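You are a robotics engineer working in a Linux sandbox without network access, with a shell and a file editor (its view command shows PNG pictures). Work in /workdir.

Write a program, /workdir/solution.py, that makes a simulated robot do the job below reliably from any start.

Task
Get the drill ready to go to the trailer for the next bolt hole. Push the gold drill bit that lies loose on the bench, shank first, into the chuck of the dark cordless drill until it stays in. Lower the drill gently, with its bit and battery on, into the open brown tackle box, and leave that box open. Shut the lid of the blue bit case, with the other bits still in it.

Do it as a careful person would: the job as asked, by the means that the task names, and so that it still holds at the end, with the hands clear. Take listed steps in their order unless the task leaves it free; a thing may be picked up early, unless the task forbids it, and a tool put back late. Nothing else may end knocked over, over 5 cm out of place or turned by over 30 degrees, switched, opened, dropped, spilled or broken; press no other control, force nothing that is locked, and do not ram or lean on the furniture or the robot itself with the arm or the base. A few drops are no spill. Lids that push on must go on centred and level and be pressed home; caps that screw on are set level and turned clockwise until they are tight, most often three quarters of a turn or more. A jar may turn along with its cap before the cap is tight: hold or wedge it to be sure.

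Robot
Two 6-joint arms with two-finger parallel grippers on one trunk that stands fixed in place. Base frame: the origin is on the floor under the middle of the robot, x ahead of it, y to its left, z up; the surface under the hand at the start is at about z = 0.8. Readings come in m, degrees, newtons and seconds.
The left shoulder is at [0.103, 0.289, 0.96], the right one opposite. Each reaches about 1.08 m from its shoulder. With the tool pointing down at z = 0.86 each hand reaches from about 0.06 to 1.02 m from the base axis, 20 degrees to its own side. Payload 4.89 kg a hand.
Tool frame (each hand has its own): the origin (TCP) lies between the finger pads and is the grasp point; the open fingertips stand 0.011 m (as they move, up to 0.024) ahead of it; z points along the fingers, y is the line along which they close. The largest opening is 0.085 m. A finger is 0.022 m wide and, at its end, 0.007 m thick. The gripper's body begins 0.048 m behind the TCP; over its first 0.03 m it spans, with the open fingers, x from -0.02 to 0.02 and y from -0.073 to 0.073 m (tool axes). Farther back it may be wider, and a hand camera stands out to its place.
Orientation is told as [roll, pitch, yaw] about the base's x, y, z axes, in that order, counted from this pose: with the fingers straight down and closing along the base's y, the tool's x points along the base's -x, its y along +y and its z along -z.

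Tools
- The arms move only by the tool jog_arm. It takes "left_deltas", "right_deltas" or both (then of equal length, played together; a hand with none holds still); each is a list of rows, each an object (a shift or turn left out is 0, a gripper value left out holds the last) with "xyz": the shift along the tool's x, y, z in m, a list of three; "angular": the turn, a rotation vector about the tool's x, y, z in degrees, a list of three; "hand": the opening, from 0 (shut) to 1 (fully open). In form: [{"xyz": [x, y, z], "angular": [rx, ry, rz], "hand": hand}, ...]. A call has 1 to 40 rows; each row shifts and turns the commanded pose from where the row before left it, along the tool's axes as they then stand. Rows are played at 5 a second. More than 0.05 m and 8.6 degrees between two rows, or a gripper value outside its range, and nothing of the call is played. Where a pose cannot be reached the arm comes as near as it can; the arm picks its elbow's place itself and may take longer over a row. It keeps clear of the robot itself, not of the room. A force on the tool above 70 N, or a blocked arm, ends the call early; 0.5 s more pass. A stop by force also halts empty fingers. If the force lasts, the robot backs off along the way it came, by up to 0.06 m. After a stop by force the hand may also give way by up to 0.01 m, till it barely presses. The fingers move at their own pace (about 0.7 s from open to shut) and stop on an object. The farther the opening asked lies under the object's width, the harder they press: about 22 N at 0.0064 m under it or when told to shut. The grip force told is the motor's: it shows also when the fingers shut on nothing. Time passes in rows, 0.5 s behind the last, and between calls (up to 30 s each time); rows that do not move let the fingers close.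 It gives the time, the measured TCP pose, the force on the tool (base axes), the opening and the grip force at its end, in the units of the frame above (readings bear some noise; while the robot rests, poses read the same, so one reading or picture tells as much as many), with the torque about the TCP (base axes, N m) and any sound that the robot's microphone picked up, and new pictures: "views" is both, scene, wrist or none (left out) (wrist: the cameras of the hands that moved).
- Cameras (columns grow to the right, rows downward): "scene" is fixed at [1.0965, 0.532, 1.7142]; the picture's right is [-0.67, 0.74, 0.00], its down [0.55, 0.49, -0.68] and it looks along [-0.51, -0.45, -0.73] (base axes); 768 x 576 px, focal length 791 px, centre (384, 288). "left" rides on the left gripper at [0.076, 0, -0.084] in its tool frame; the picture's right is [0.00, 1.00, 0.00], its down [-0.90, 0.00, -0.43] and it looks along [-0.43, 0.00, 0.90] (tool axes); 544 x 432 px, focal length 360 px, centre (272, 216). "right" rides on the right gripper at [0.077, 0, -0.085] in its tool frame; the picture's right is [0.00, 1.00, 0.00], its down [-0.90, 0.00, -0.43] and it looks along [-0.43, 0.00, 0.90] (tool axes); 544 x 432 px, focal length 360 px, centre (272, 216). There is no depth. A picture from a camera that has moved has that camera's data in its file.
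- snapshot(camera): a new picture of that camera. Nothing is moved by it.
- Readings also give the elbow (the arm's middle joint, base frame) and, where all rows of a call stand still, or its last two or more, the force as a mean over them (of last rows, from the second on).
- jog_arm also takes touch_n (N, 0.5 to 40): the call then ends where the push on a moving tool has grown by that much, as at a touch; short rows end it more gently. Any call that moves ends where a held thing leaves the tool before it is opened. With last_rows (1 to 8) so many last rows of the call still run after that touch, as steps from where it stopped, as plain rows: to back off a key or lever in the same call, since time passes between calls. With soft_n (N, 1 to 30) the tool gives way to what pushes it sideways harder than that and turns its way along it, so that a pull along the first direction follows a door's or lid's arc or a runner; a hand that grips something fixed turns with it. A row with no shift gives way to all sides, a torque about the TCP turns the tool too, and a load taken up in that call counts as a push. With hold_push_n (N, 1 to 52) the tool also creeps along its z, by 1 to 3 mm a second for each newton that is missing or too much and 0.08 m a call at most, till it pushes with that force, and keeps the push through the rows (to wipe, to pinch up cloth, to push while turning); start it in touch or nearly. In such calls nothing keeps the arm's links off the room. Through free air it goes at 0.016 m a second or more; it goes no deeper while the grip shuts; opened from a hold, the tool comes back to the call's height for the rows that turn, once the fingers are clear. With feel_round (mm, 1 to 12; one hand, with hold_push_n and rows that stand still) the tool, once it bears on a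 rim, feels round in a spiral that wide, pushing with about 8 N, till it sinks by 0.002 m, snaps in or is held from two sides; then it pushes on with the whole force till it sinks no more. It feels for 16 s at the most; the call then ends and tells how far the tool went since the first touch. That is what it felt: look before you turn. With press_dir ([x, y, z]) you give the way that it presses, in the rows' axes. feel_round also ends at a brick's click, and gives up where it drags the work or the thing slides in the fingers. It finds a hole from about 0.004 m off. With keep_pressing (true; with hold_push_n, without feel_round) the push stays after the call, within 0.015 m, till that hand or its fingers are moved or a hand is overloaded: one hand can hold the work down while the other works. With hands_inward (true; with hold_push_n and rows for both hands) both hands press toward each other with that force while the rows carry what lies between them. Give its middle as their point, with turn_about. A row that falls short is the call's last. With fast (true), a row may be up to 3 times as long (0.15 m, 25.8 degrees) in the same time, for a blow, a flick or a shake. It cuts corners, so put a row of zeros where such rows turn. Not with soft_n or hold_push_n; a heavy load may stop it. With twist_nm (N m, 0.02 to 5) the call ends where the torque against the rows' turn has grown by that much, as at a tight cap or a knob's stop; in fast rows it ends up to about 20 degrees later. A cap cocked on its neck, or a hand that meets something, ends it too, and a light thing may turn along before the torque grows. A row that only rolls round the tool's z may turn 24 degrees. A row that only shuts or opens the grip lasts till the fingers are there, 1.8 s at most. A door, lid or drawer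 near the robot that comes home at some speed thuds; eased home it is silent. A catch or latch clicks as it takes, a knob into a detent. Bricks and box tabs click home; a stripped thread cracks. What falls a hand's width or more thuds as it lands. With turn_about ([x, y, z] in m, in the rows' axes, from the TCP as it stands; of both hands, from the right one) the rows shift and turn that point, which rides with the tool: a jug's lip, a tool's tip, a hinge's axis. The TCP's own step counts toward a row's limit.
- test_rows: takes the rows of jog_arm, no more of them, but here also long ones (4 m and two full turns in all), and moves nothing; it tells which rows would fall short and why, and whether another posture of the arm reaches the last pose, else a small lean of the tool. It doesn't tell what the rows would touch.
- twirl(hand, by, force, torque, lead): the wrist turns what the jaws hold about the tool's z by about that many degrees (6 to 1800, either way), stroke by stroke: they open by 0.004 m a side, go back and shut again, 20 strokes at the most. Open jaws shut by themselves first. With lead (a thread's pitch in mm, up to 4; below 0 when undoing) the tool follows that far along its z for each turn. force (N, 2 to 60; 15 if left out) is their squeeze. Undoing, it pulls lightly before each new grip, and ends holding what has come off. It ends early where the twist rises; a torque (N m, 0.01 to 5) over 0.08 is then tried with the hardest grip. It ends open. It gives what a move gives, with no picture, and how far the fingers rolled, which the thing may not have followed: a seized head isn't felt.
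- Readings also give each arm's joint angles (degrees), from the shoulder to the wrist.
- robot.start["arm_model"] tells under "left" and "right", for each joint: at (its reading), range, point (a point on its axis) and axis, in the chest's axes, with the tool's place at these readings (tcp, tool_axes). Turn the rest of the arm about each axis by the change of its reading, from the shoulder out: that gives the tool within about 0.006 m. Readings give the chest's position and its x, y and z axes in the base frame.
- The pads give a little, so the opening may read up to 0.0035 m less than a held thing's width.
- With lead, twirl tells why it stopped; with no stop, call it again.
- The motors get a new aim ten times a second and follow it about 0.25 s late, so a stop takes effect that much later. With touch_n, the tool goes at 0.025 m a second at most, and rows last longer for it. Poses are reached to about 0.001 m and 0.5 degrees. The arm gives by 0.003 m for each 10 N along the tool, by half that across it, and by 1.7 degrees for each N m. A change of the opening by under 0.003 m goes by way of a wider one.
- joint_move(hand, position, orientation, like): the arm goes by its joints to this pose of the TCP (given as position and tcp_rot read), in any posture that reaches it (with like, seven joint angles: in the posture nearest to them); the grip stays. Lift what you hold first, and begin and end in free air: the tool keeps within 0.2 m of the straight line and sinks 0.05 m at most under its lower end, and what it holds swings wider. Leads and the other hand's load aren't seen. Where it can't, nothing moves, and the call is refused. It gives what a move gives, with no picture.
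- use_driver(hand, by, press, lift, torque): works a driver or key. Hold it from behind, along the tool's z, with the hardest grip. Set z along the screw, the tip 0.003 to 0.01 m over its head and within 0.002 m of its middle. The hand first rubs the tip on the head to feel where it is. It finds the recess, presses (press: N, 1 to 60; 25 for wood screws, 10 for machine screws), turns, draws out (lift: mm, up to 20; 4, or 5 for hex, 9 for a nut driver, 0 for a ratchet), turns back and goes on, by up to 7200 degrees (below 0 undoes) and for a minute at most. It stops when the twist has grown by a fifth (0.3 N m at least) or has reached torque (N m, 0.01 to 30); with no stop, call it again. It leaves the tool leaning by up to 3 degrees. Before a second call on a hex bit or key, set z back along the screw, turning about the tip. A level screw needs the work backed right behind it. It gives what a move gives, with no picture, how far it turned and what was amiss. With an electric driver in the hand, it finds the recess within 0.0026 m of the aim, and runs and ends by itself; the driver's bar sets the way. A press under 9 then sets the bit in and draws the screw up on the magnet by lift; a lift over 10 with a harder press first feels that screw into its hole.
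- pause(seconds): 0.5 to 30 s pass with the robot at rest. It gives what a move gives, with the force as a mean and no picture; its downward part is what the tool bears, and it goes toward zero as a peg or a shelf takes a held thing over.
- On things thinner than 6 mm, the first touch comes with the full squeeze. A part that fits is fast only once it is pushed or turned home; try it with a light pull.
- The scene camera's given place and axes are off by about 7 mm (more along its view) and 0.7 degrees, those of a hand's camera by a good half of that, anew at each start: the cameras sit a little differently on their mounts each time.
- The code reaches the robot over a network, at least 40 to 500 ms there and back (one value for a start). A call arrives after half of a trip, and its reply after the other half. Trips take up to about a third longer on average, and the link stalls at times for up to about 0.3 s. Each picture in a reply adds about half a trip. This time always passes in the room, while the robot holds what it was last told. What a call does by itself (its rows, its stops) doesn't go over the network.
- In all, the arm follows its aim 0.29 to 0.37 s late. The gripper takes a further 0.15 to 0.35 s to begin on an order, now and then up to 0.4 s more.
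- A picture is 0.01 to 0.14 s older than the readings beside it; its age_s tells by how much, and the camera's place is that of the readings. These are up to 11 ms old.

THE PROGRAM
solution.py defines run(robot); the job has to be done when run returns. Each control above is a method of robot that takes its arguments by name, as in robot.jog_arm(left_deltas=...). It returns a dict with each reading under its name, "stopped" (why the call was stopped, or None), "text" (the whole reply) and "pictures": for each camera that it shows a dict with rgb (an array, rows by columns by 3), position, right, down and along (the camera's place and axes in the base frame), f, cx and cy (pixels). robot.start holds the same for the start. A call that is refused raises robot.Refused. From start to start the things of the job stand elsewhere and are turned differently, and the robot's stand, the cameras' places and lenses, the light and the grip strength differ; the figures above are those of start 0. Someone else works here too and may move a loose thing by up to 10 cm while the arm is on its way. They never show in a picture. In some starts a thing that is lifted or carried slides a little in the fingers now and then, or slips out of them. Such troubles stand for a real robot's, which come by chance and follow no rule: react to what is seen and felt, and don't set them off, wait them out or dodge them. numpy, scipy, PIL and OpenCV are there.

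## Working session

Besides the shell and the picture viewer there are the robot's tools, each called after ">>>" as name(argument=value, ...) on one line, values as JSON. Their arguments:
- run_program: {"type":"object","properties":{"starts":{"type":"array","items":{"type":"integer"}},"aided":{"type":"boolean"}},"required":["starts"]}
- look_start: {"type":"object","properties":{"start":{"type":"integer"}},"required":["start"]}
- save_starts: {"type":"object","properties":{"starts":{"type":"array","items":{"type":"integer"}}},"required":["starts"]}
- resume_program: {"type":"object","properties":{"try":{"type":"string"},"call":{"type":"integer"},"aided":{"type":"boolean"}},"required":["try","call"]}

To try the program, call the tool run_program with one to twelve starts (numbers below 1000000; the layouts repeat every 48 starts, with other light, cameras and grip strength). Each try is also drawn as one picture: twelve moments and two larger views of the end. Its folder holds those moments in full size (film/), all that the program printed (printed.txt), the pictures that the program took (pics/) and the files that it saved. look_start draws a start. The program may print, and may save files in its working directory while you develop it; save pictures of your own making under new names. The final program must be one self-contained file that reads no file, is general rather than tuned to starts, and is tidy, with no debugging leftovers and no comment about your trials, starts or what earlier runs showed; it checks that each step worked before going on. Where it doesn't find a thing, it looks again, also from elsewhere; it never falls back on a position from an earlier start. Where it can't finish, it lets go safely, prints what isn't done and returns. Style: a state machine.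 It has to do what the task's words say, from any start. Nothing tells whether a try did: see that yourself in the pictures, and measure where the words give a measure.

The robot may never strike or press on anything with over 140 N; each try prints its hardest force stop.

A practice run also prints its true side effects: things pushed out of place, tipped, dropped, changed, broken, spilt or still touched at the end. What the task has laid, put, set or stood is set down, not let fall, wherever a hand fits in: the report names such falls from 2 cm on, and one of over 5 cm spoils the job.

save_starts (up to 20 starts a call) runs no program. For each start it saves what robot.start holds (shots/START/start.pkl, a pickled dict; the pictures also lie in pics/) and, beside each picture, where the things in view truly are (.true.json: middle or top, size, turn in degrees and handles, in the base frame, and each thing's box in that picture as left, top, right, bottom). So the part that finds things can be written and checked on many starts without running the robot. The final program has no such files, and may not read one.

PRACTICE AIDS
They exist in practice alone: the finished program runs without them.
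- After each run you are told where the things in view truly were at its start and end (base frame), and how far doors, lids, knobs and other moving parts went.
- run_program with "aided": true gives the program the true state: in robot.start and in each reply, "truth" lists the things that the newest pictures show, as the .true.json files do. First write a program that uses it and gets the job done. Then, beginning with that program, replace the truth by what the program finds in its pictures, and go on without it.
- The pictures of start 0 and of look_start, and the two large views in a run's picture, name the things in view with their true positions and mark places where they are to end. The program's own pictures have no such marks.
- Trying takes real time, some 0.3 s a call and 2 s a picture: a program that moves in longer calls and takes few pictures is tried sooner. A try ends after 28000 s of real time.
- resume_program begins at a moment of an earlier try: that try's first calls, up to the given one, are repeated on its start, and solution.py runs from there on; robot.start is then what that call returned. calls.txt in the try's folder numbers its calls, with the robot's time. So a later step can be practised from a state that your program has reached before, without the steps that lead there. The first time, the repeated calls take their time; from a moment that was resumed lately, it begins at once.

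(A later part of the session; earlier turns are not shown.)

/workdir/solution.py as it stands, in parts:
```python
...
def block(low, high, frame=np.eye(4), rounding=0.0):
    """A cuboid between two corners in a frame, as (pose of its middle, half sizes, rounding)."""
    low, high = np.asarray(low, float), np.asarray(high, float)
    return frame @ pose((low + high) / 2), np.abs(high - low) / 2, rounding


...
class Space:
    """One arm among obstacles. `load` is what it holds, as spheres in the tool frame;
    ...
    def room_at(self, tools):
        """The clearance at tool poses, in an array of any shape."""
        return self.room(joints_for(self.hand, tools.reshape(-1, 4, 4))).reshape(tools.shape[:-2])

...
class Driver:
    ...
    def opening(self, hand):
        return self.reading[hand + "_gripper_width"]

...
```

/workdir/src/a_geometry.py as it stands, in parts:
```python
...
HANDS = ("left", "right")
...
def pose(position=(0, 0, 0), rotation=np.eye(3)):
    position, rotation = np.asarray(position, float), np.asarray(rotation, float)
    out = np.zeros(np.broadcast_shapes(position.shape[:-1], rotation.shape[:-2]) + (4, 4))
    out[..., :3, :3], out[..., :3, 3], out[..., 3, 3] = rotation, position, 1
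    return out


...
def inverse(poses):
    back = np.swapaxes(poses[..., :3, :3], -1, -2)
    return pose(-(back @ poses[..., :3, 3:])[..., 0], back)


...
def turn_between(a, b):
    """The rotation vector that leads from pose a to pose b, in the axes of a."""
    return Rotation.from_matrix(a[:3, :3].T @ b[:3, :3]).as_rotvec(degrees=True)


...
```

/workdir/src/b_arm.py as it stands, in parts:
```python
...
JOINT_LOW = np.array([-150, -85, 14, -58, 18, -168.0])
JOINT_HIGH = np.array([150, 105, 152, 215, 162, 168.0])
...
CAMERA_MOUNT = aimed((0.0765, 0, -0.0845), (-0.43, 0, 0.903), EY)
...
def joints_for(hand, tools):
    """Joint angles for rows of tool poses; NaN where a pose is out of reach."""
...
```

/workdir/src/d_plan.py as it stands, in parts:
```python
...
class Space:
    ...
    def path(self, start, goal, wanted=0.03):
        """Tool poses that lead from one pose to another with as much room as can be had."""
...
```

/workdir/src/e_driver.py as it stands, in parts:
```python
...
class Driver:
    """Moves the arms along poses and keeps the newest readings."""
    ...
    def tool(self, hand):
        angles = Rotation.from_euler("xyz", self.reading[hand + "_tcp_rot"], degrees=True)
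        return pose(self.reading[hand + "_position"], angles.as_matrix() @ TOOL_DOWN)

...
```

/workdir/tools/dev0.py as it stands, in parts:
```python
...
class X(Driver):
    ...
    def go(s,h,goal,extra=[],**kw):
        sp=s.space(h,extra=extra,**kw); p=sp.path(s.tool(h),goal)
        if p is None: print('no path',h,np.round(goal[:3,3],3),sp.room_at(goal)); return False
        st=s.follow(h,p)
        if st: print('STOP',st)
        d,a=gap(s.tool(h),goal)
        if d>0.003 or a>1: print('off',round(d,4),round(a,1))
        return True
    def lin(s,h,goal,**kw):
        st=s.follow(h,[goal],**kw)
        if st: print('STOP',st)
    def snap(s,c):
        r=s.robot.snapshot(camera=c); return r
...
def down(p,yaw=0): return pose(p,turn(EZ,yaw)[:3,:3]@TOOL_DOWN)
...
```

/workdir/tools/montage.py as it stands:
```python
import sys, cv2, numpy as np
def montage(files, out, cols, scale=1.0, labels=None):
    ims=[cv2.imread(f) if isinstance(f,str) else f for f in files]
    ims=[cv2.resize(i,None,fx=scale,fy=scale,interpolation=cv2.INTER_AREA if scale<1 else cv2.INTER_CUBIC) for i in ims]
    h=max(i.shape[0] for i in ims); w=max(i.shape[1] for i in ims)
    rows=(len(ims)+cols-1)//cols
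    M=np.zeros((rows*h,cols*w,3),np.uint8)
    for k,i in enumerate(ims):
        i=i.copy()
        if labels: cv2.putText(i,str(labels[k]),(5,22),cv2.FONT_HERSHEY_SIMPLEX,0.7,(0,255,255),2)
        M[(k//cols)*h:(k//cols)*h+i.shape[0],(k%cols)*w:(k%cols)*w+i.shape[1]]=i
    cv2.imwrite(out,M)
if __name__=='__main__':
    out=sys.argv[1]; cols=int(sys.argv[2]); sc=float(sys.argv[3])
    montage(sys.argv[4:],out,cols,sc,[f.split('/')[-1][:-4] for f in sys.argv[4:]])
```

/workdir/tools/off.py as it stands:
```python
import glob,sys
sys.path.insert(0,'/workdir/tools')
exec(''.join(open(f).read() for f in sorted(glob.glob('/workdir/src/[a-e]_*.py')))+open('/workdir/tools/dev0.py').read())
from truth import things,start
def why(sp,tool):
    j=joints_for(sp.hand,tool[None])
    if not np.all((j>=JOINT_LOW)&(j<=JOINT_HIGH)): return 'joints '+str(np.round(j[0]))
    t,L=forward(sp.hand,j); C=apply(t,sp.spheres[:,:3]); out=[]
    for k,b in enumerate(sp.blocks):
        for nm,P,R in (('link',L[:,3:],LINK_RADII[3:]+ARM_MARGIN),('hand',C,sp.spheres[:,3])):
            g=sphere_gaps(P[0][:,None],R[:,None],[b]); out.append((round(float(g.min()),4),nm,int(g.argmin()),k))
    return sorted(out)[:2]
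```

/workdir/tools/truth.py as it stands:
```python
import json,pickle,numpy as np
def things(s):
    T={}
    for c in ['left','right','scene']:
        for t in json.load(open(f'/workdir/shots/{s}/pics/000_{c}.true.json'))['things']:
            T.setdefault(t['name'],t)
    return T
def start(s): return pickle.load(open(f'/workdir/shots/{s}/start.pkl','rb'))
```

View /workdir/start0/pics/000_scene.png

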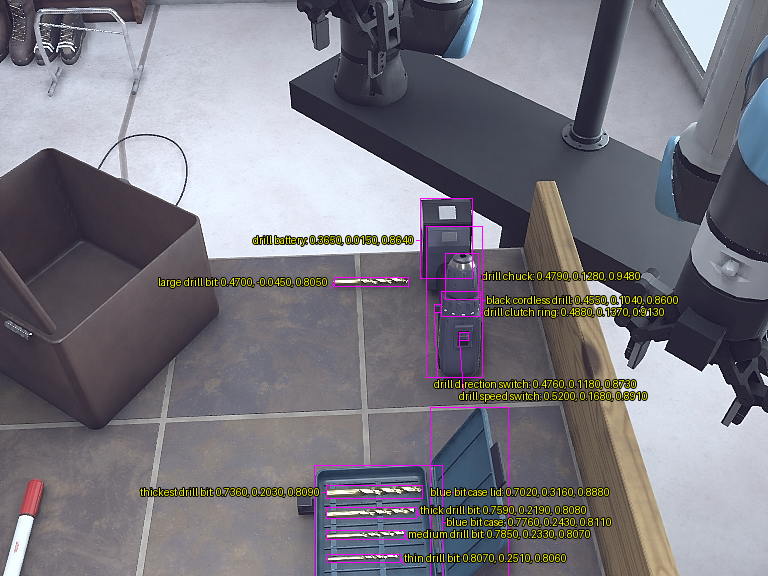

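```bash
cd /workdir; ls runs/005_start0/pics runs/007_start28/pics runs/008_start2/pics | grep png | tr '\n' ' '; python3 tools/montage.py tmp/m.png 3 0.8 $(ls runs/005_start0/pics/*.png | grep -v scene | head -12); cat solution.py | tail -60
```

```text
000_left.png 000_right.png 000_scene.png 004_left.png 006_left.png 009_left.png 011_left.png 013_left.png 016_left.png 020_left.png 022_left.png 024_left.png 028_left.png 032_left.png 035_left.png 037_left.png 041_left.png 044_left.png 045_scene.png 000_left.png 000_right.png 000_scene.png 004_left.png 006_left.png 009_left.png 012_left.png 013_left.png 017_right.png 020_right.png 025_right.png 030_right.png 035_right.png 000_left.png 000_right.png 000_scene.png 004_left.png 009_left.png 012_left.png 014_left.png 017_left.png 020_left.png 021_scene.png 050_left.png 051_scene.png     f=np.array([np.cos(np.radians(az)),np.sin(np.radians(az)),0])
    al=f*np.sin(np.radians(tilt))-EZ*np.cos(np.radians(tilt))
    return aimed(np.asarray(target)-al*dist,al,np.cross(EZ,f))@inverse(CAMERA_MOUNT)
class X(Driver):
    blocks=[]
    def space(s,h,opening=None,extra=[],**kw):
        o=HANDS[h=='left']
        return Space(h,s.blocks+extra+arm_blocks(o,s.tool(o)),s.opening(h) if opening is None else opening,**kw)
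    def go(s,h,goal,extra=[],**kw):
        sp=s.space(h,extra=extra,**kw); p=sp.path(s.tool(h),goal)
        if p is None: print('no path',h,np.round(goal[:3,3],3),sp.room_at(goal)); return False
        st=s.follow(h,p)
        if st: print('STOP',st)
        d,a=gap(s.tool(h),goal)
        if d>0.003 or a>1: print('off',round(d,4),round(a,1))
        return True
    def lin(s,h,goal,**kw):
        st=s.follow(h,[goal],**kw)
        if st: print('STOP',st)
    def snap(s,c):
        r=s.robot.snapshot(camera=c); return r
    def brief(s,h,tag=''):
        r=s.reading
        print(tag,r[h+'_position'],r[h+'_tcp_rot'],'F',r[h+'_ft_force'],'T',r[h+'_torque'],'w',r[h+'_gripper_width'],r[h+'_grip_force'],[l for l in r['text'].split('\n') if 'sound' in l or 'heard' in l])
def down(p,yaw=0): return pose(p,turn(EZ,yaw)[:3,:3]@TOOL_DOWN)
def scene_from_truth(x,T,bench):
    B=T['brown tackle box']; x.box=placed([*B['centre'][:2],B['yaw']])
    C=T['blue bit case']; x.case=placed([*C['centre'][:2],C['yaw']])
    a=unit(T['drill chuck']['axis']); m=np.array(T['drill chuck']['pivot'])
    x.drill=placed([m[0],m[1],np.degrees(np.arctan2(a[0],-a[1]))])@DRILL_ON_BACK
    x.fixed=bench_blocks(bench)+box_blocks(x.box)+[block((-0.09,-0.15,0.8),(0.09,0.1,0.97),x.case)]
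    x.blocks=x.fixed+moved(DRILL_BLOCKS+[DRILL_HANDLE],x.drill)
def run(robot):
    x=X(robot); T=truth(robot.start); h='left'
    scene_from_truth(x,T,[0.252,0.086,45])
    x.go('right',down([0.25,-0.45,1.25]))
    known=set(l.split(':')[0] for l in robot.start['text'].split('\n'))
    # handle widths at several leans
    for gam in (20,45):
        x.grip(h,0.072)
        G=x.drill@pose((0,-0.098,-0.114))@turn(EY,-gam)@turn(EX,-7)@aimed((0,0,0),-EZ,-EY)@turn(EZ,180)@pose((0,0,-0.016))
        if gam==45: G=G@pose((0,0,0.002))
        x.blocks=x.fixed[:-1]+[block((-0.09,-0.15,0.8),(0.09,0.1,0.95),x.case)]+moved(DRILL_BLOCKS,x.drill)
        if not x.go(h,G@pose((0,0,-0.06))): continue
        x.lin(h,G,step=0.01,touch_n=5); x.brief(h,'at')
        x.grip(h,0); x.brief(h,'shut'); c=truth(x.snap('scene')); print(c['drill chuck']['axis'],c['drill chuck']['pivot'])
        x.grip(h,0.072); x.lin(h,G@pose((0,0,-0.06)))
    K=placed([0.7262,0.2922,-45])
    x.grip(h,0.035)
    def tool(th,lean):
        d=np.array([np.cos(np.radians(th)),0,np.sin(np.radians(th))])
        return K@pose(np.array([0,0,0.82])+0.135*d)@turn(EY,lean)@aimed((0,0,0),-EZ,EY)@pose((0,0,-0.022))
    x.go(h,pose(EZ*0.06)@tool(113,0)); x.snap(h)
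    x.lin(h,tool(113,0),step=0.01,touch_n=4)
    for th in (105,98,90,82,74,66,58,50):
        x.lin(h,tool(th,max(0,(90-th)*0.6)),step=0.01); F=x.force(h)
        print(th,np.round(K[:3,:3].T@F,1),truth(x.snap(h)).get('blue bit case lid',{}).get('now'),*[l for l in x.reading['text'].split('\n') if l.split(':')[0] not in known and 'mean' not in l])
    x.lin(h,x.tool(h)@pose((0,0,-0.05)),step=0.004);print(*[l for l in x.reading['text'].split('\n') if l.split(':')[0] not in known and 'mean' not in l])
    x.force(h); print(truth(x.snap('scene')).get('blue bit case lid',{}).get('now'))
    x.lin(h,pose(EZ*0.15)@x.tool(h)); x.snap(h)
```

```bash
cd /workdir; python3 - <<'E'
import sys; sys.path.insert(0,'tools')
from montage import montage
montage([f'shots/{s}/pics/000_scene.png' for s in range(0,16)],'tmp/m1.png',4,0.55,list(range(16)))
E
```

```text
(no output)
```

View /workdir/tmp/m1.png

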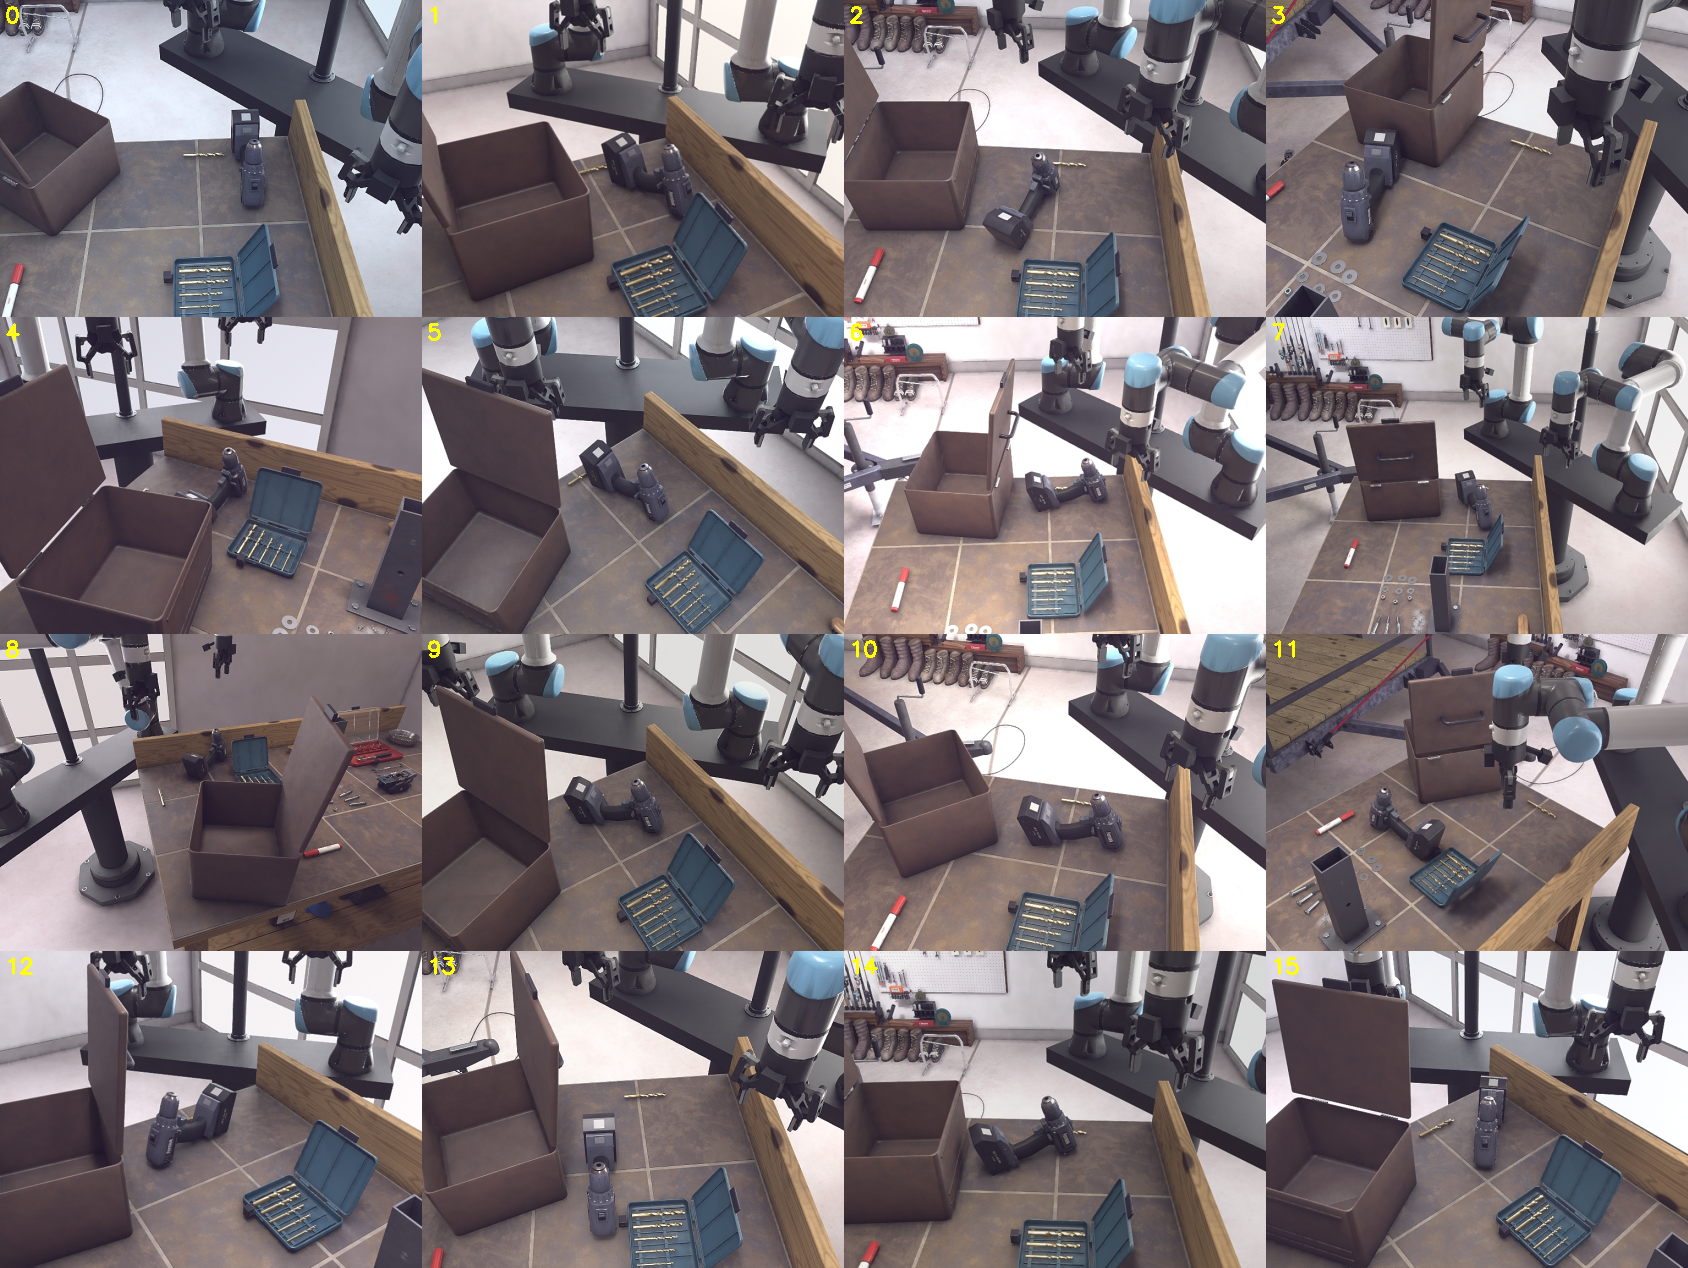

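View /workdir/tmp/m.png

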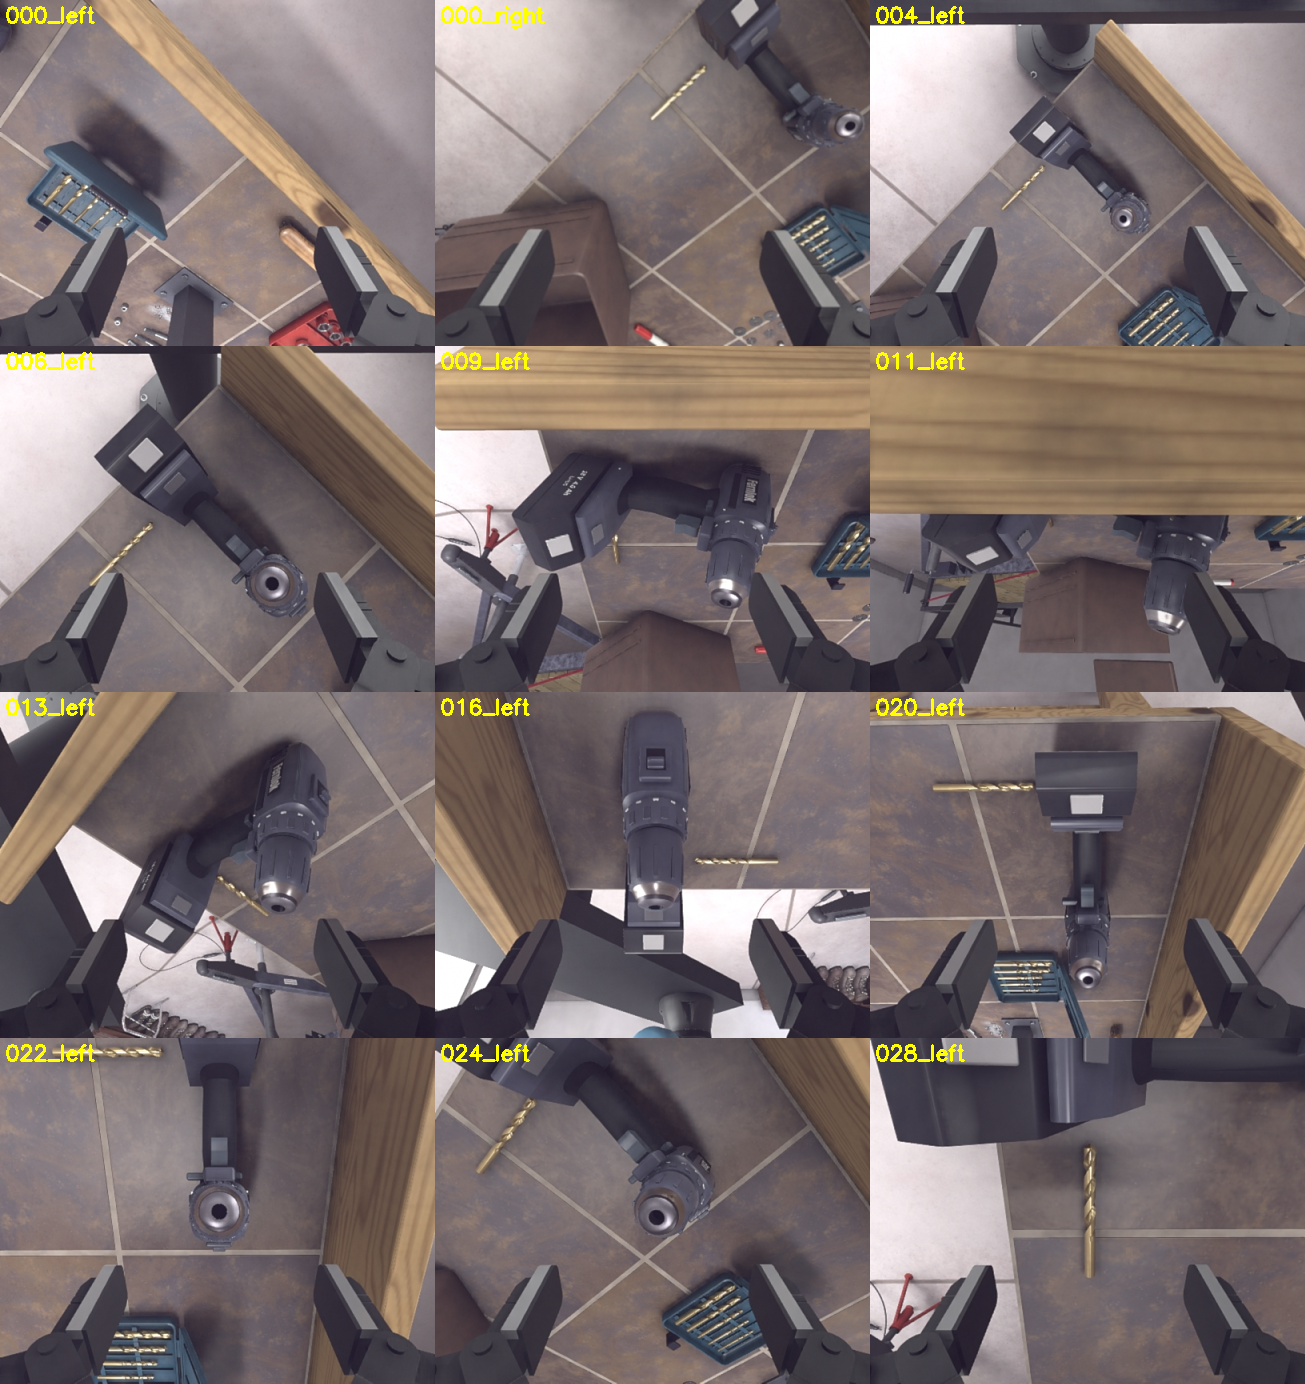

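```bash
cd /workdir; cat > tmp/s1.py <<'E'
exec(open('/workdir/tools/off.py').read())
np.set_printoptions(precision=3,suppress=True,linewidth=150)
class R: pass
P={h:[] for h in HANDS}
for s in range(48):
    r=R(); r.start=start(s); d=Driver(r)
    for h in HANDS:
        t=d.tool(h); zs=np.arange(1.2,1.55,0.01)
        j=joints_for(h,np.array([pose([t[0,3],t[1,3],z],t[:3,:3]) for z in zs]))
        ok=np.all((j>=JOINT_LOW)&(j<=JOINT_HIGH),1)
        P[h].append([*t[:3,3],*r.start[h+'_tcp_rot'],zs[ok].max() if ok.any() else 0])
for h in HANDS:
    a=np.array(P[h]); print(h,a.min(0),a.max(0),np.sort(a[:,-1]))
print([ (r.start['pictures'][c]['f']) for c in r.start['pictures']], r.start['pictures']['left'].keys())
print(np.array([[start(s)['pictures'][c]['f'] for c in ('left','right','scene')] for s in range(48)]).T)
for c,h in (('left','left'),('right','right')):
    out=[]
    for s in range(0,48,8):
        r=R(); r.start=start(s); d=Driver(r); p=r.start['pictures'][c]
        M=inverse(d.tool(h))@pose(p['position'],np.column_stack([p['right'],p['down'],p['along']]))
        out.append([*M[:3,3]*1000,*turn_between(CAMERA_MOUNT,M)])
    print(np.array(out))
E
python3 tmp/s1.py
```

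```text
left [ 0.435  0.185  1.116 -0.1   -0.1    0.     1.39 ] [0.628 0.532 1.219 0.    0.    0.1   1.48 ] [1.39 1.39 1.39 1.39 1.39 1.39 1.39 1.39 1.4  1.4  1.4  1.4  1.4  1.41 1.41 1.41 1.41 1.41 1.42 1.42 1.42 1.42 1.42 1.42 1.43 1.43 1.43 1.43 1.44
 1.44 1.44 1.44 1.45 1.45 1.45 1.45 1.45 1.45 1.46 1.46 1.46 1.46 1.46 1.46 1.47 1.47 1.48 1.48]
right [ 0.381 -0.282  1.067  0.     0.     0.     1.36 ] [ 0.653 -0.042  1.215  0.1    0.     0.     1.49 ] [1.36 1.36 1.36 1.37 1.37 1.37 1.39 1.39 1.39 1.39 1.4  1.4  1.4  1.4  1.4  1.4  1.41 1.41 1.41 1.41 1.41 1.42 1.42 1.42 1.43 1.43 1.43 1.43 1.43
 1.43 1.43 1.43 1.44 1.44 1.44 1.44 1.44 1.44 1.44 1.44 1.44 1.44 1.44 1.44 1.44 1.44 1.44 1.49]
[781.5, 359.6, 359.6] dict_keys(['position', 'right', 'down', 'along', 'f', 'cx', 'cy', 'age_s', 'rgb'])
[[359.6 359.6 359.6 359.6 359.6 359.6 359.6 359.6 359.6 359.6 359.6 359.6 359.6 359.6 359.6 359.6 359.6 359.6 359.6 359.6 359.6 359.6 359.6 359.6
  359.6 359.6 359.6 359.6 359.6 359.6 359.6 359.6 359.6 359.6 359.6 359.6 359.6 359.6 359.6 359.6 359.6 359.6 359.6 359.6 359.6 359.6 359.6 359.6]
 [359.6 359.6 359.6 359.6 359.6 359.6 359.6 359.6 359.6 359.6 359.6 359.6 359.6 359.6 359.6 359.6 359.6 359.6 359.6 359.6 359.6 359.6 359.6 359.6
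  359.6 359.6 359.6 359.6 359.6 359.6 359.6 359.6 359.6 359.6 359.6 359.6 359.6 359.6 359.6 359.6 359.6 359.6 359.6 359.6 359.6 359.6 359.6 359.6]
 [791.3 756.  731.  744.8 673.5 767.2 791.3 791.3 503.9 742.7 727.6 791.3 791.3 791.3 731.1 791.3 475.9 746.7 713.  715.1 694.6 791.3 687.2 595.
  503.7 739.6 791.3 612.  684.4 485.8 479.1 791.3 791.3 725.2 791.3 677.1 523.7 768.  733.2 791.3 774.5 701.  535.8 718.5 791.3 682.  791.3 781.5]]
[[ 76.4    -0.5   -83.8    -0.01   -0.045  -0.001]
 [ 76.5     0.4   -85.1     0.046   0.015  -0.049]
 [ 77.3     0.4   -84.9    -0.01   -0.01   -0.074]
 [ 77.8     0.2   -84.5    -0.031  -0.051   0.043]
 [ 76.5     0.    -84.7     0.028   0.048   0.029]
 [ 76.4     0.6   -84.8    -0.069  -0.04    0.081]]
[[ 76.1    -0.6   -84.8    -0.018  -0.022   0.001]
 [ 76.8     0.6   -84.6     0.054   0.013  -0.069]
 [ 77.7    -0.1   -84.7    -0.018  -0.017  -0.097]
 [ 77.8    -0.4   -84.5     0.003  -0.058   0.032]
 [ 76.4     0.4   -84.6     0.026   0.069   0.052]
 [ 76.1     0.9   -82.7    -0.087  -0.033   0.053]]
```

```bash
cd /workdir; cat > tools/survey.py <<'E'
def run(robot):
    x=X(robot); log=[]
    def keep(r,tools):
        for c,p in r['pictures'].items():
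            ok,png=cv2.imencode('.png',p['rgb'])
            log.append(dict(camera=c,pic={k:v for k,v in p.items() if k!='rgb'},png=png,tools=tools,truth=r.get('truth'),opening={h:x.opening(h) for h in HANDS}))
    tl=lambda:{h:x.tool(h) for h in HANDS}
    keep(robot.start,tl())
    for h in HANDS:
        t=x.tool(h); x.lin(h,pose([t[0,3],t[1,3],1.35],t[:3,:3]))
    x.blocks=[block((0.3,-0.7,0.6),(1.5,0.7,1.0)),block((0.45,-0.55,0.6),(1.5,0.12,1.31))]
    S={'left':1,'right':-1}
    park=lambda h:down([0.30,S[h]*0.42,1.36],-S[h]*35)
    for h in HANDS:
        x.go(h,park(h)); keep(x.snap(h),tl())
    keep(x.snap('scene'),tl())
    for h in HANDS:
        for g in (down([0.58,S[h]*0.40,1.36],-S[h]*80),down([0.48,S[h]*0.06,1.36],S[h]*10)):
            if x.go(h,g): keep(x.snap(h),tl())
        x.go(h,park(h))
    pickle.dump(log,open('log.pkl','wb'))
E
cat src/[a-e]_*.py tools/dev0.py tools/survey.py > solution.py
cat > tmp/s2.py <<'E'
exec(open('/workdir/tools/off.py').read())
S={'left':1,'right':-1}
B=[block((0.3,-0.7,0.6),(1.5,0.7,1.0)),block((0.45,-0.55,0.6),(1.5,0.12,1.31))]
for h in HANDS:
    sp=Space(h,B,0.085)
    for g in (down([0.30,S[h]*0.42,1.36],-S[h]*35),down([0.58,S[h]*0.40,1.36],-S[h]*80),down([0.48,S[h]*0.06,1.36],S[h]*10)):
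        print(h,sp.room_at(g),np.round(joints_for(h,g[None])))
E
python3 tmp/s2.py
```

```text
left 0.08490746223926544 [[ 34. -27.  75.  48.  90. -69.]]
left 0.10804683508368741 [[ 13.  11.  44.  55.  90. -93.]]
left 0.039000072240829464 [[-27.  17.  36.  53.  90.  37.]]
right 0.08490746223926544 [[-34. -27.  75.  48.  90.  69.]]
right 0.039000072240829464 [[-13.  11.  44.  55.  90.  93.]]
right 0.039000072240829464 [[ 27.  17.  36.  53.  90. -37.]]
```

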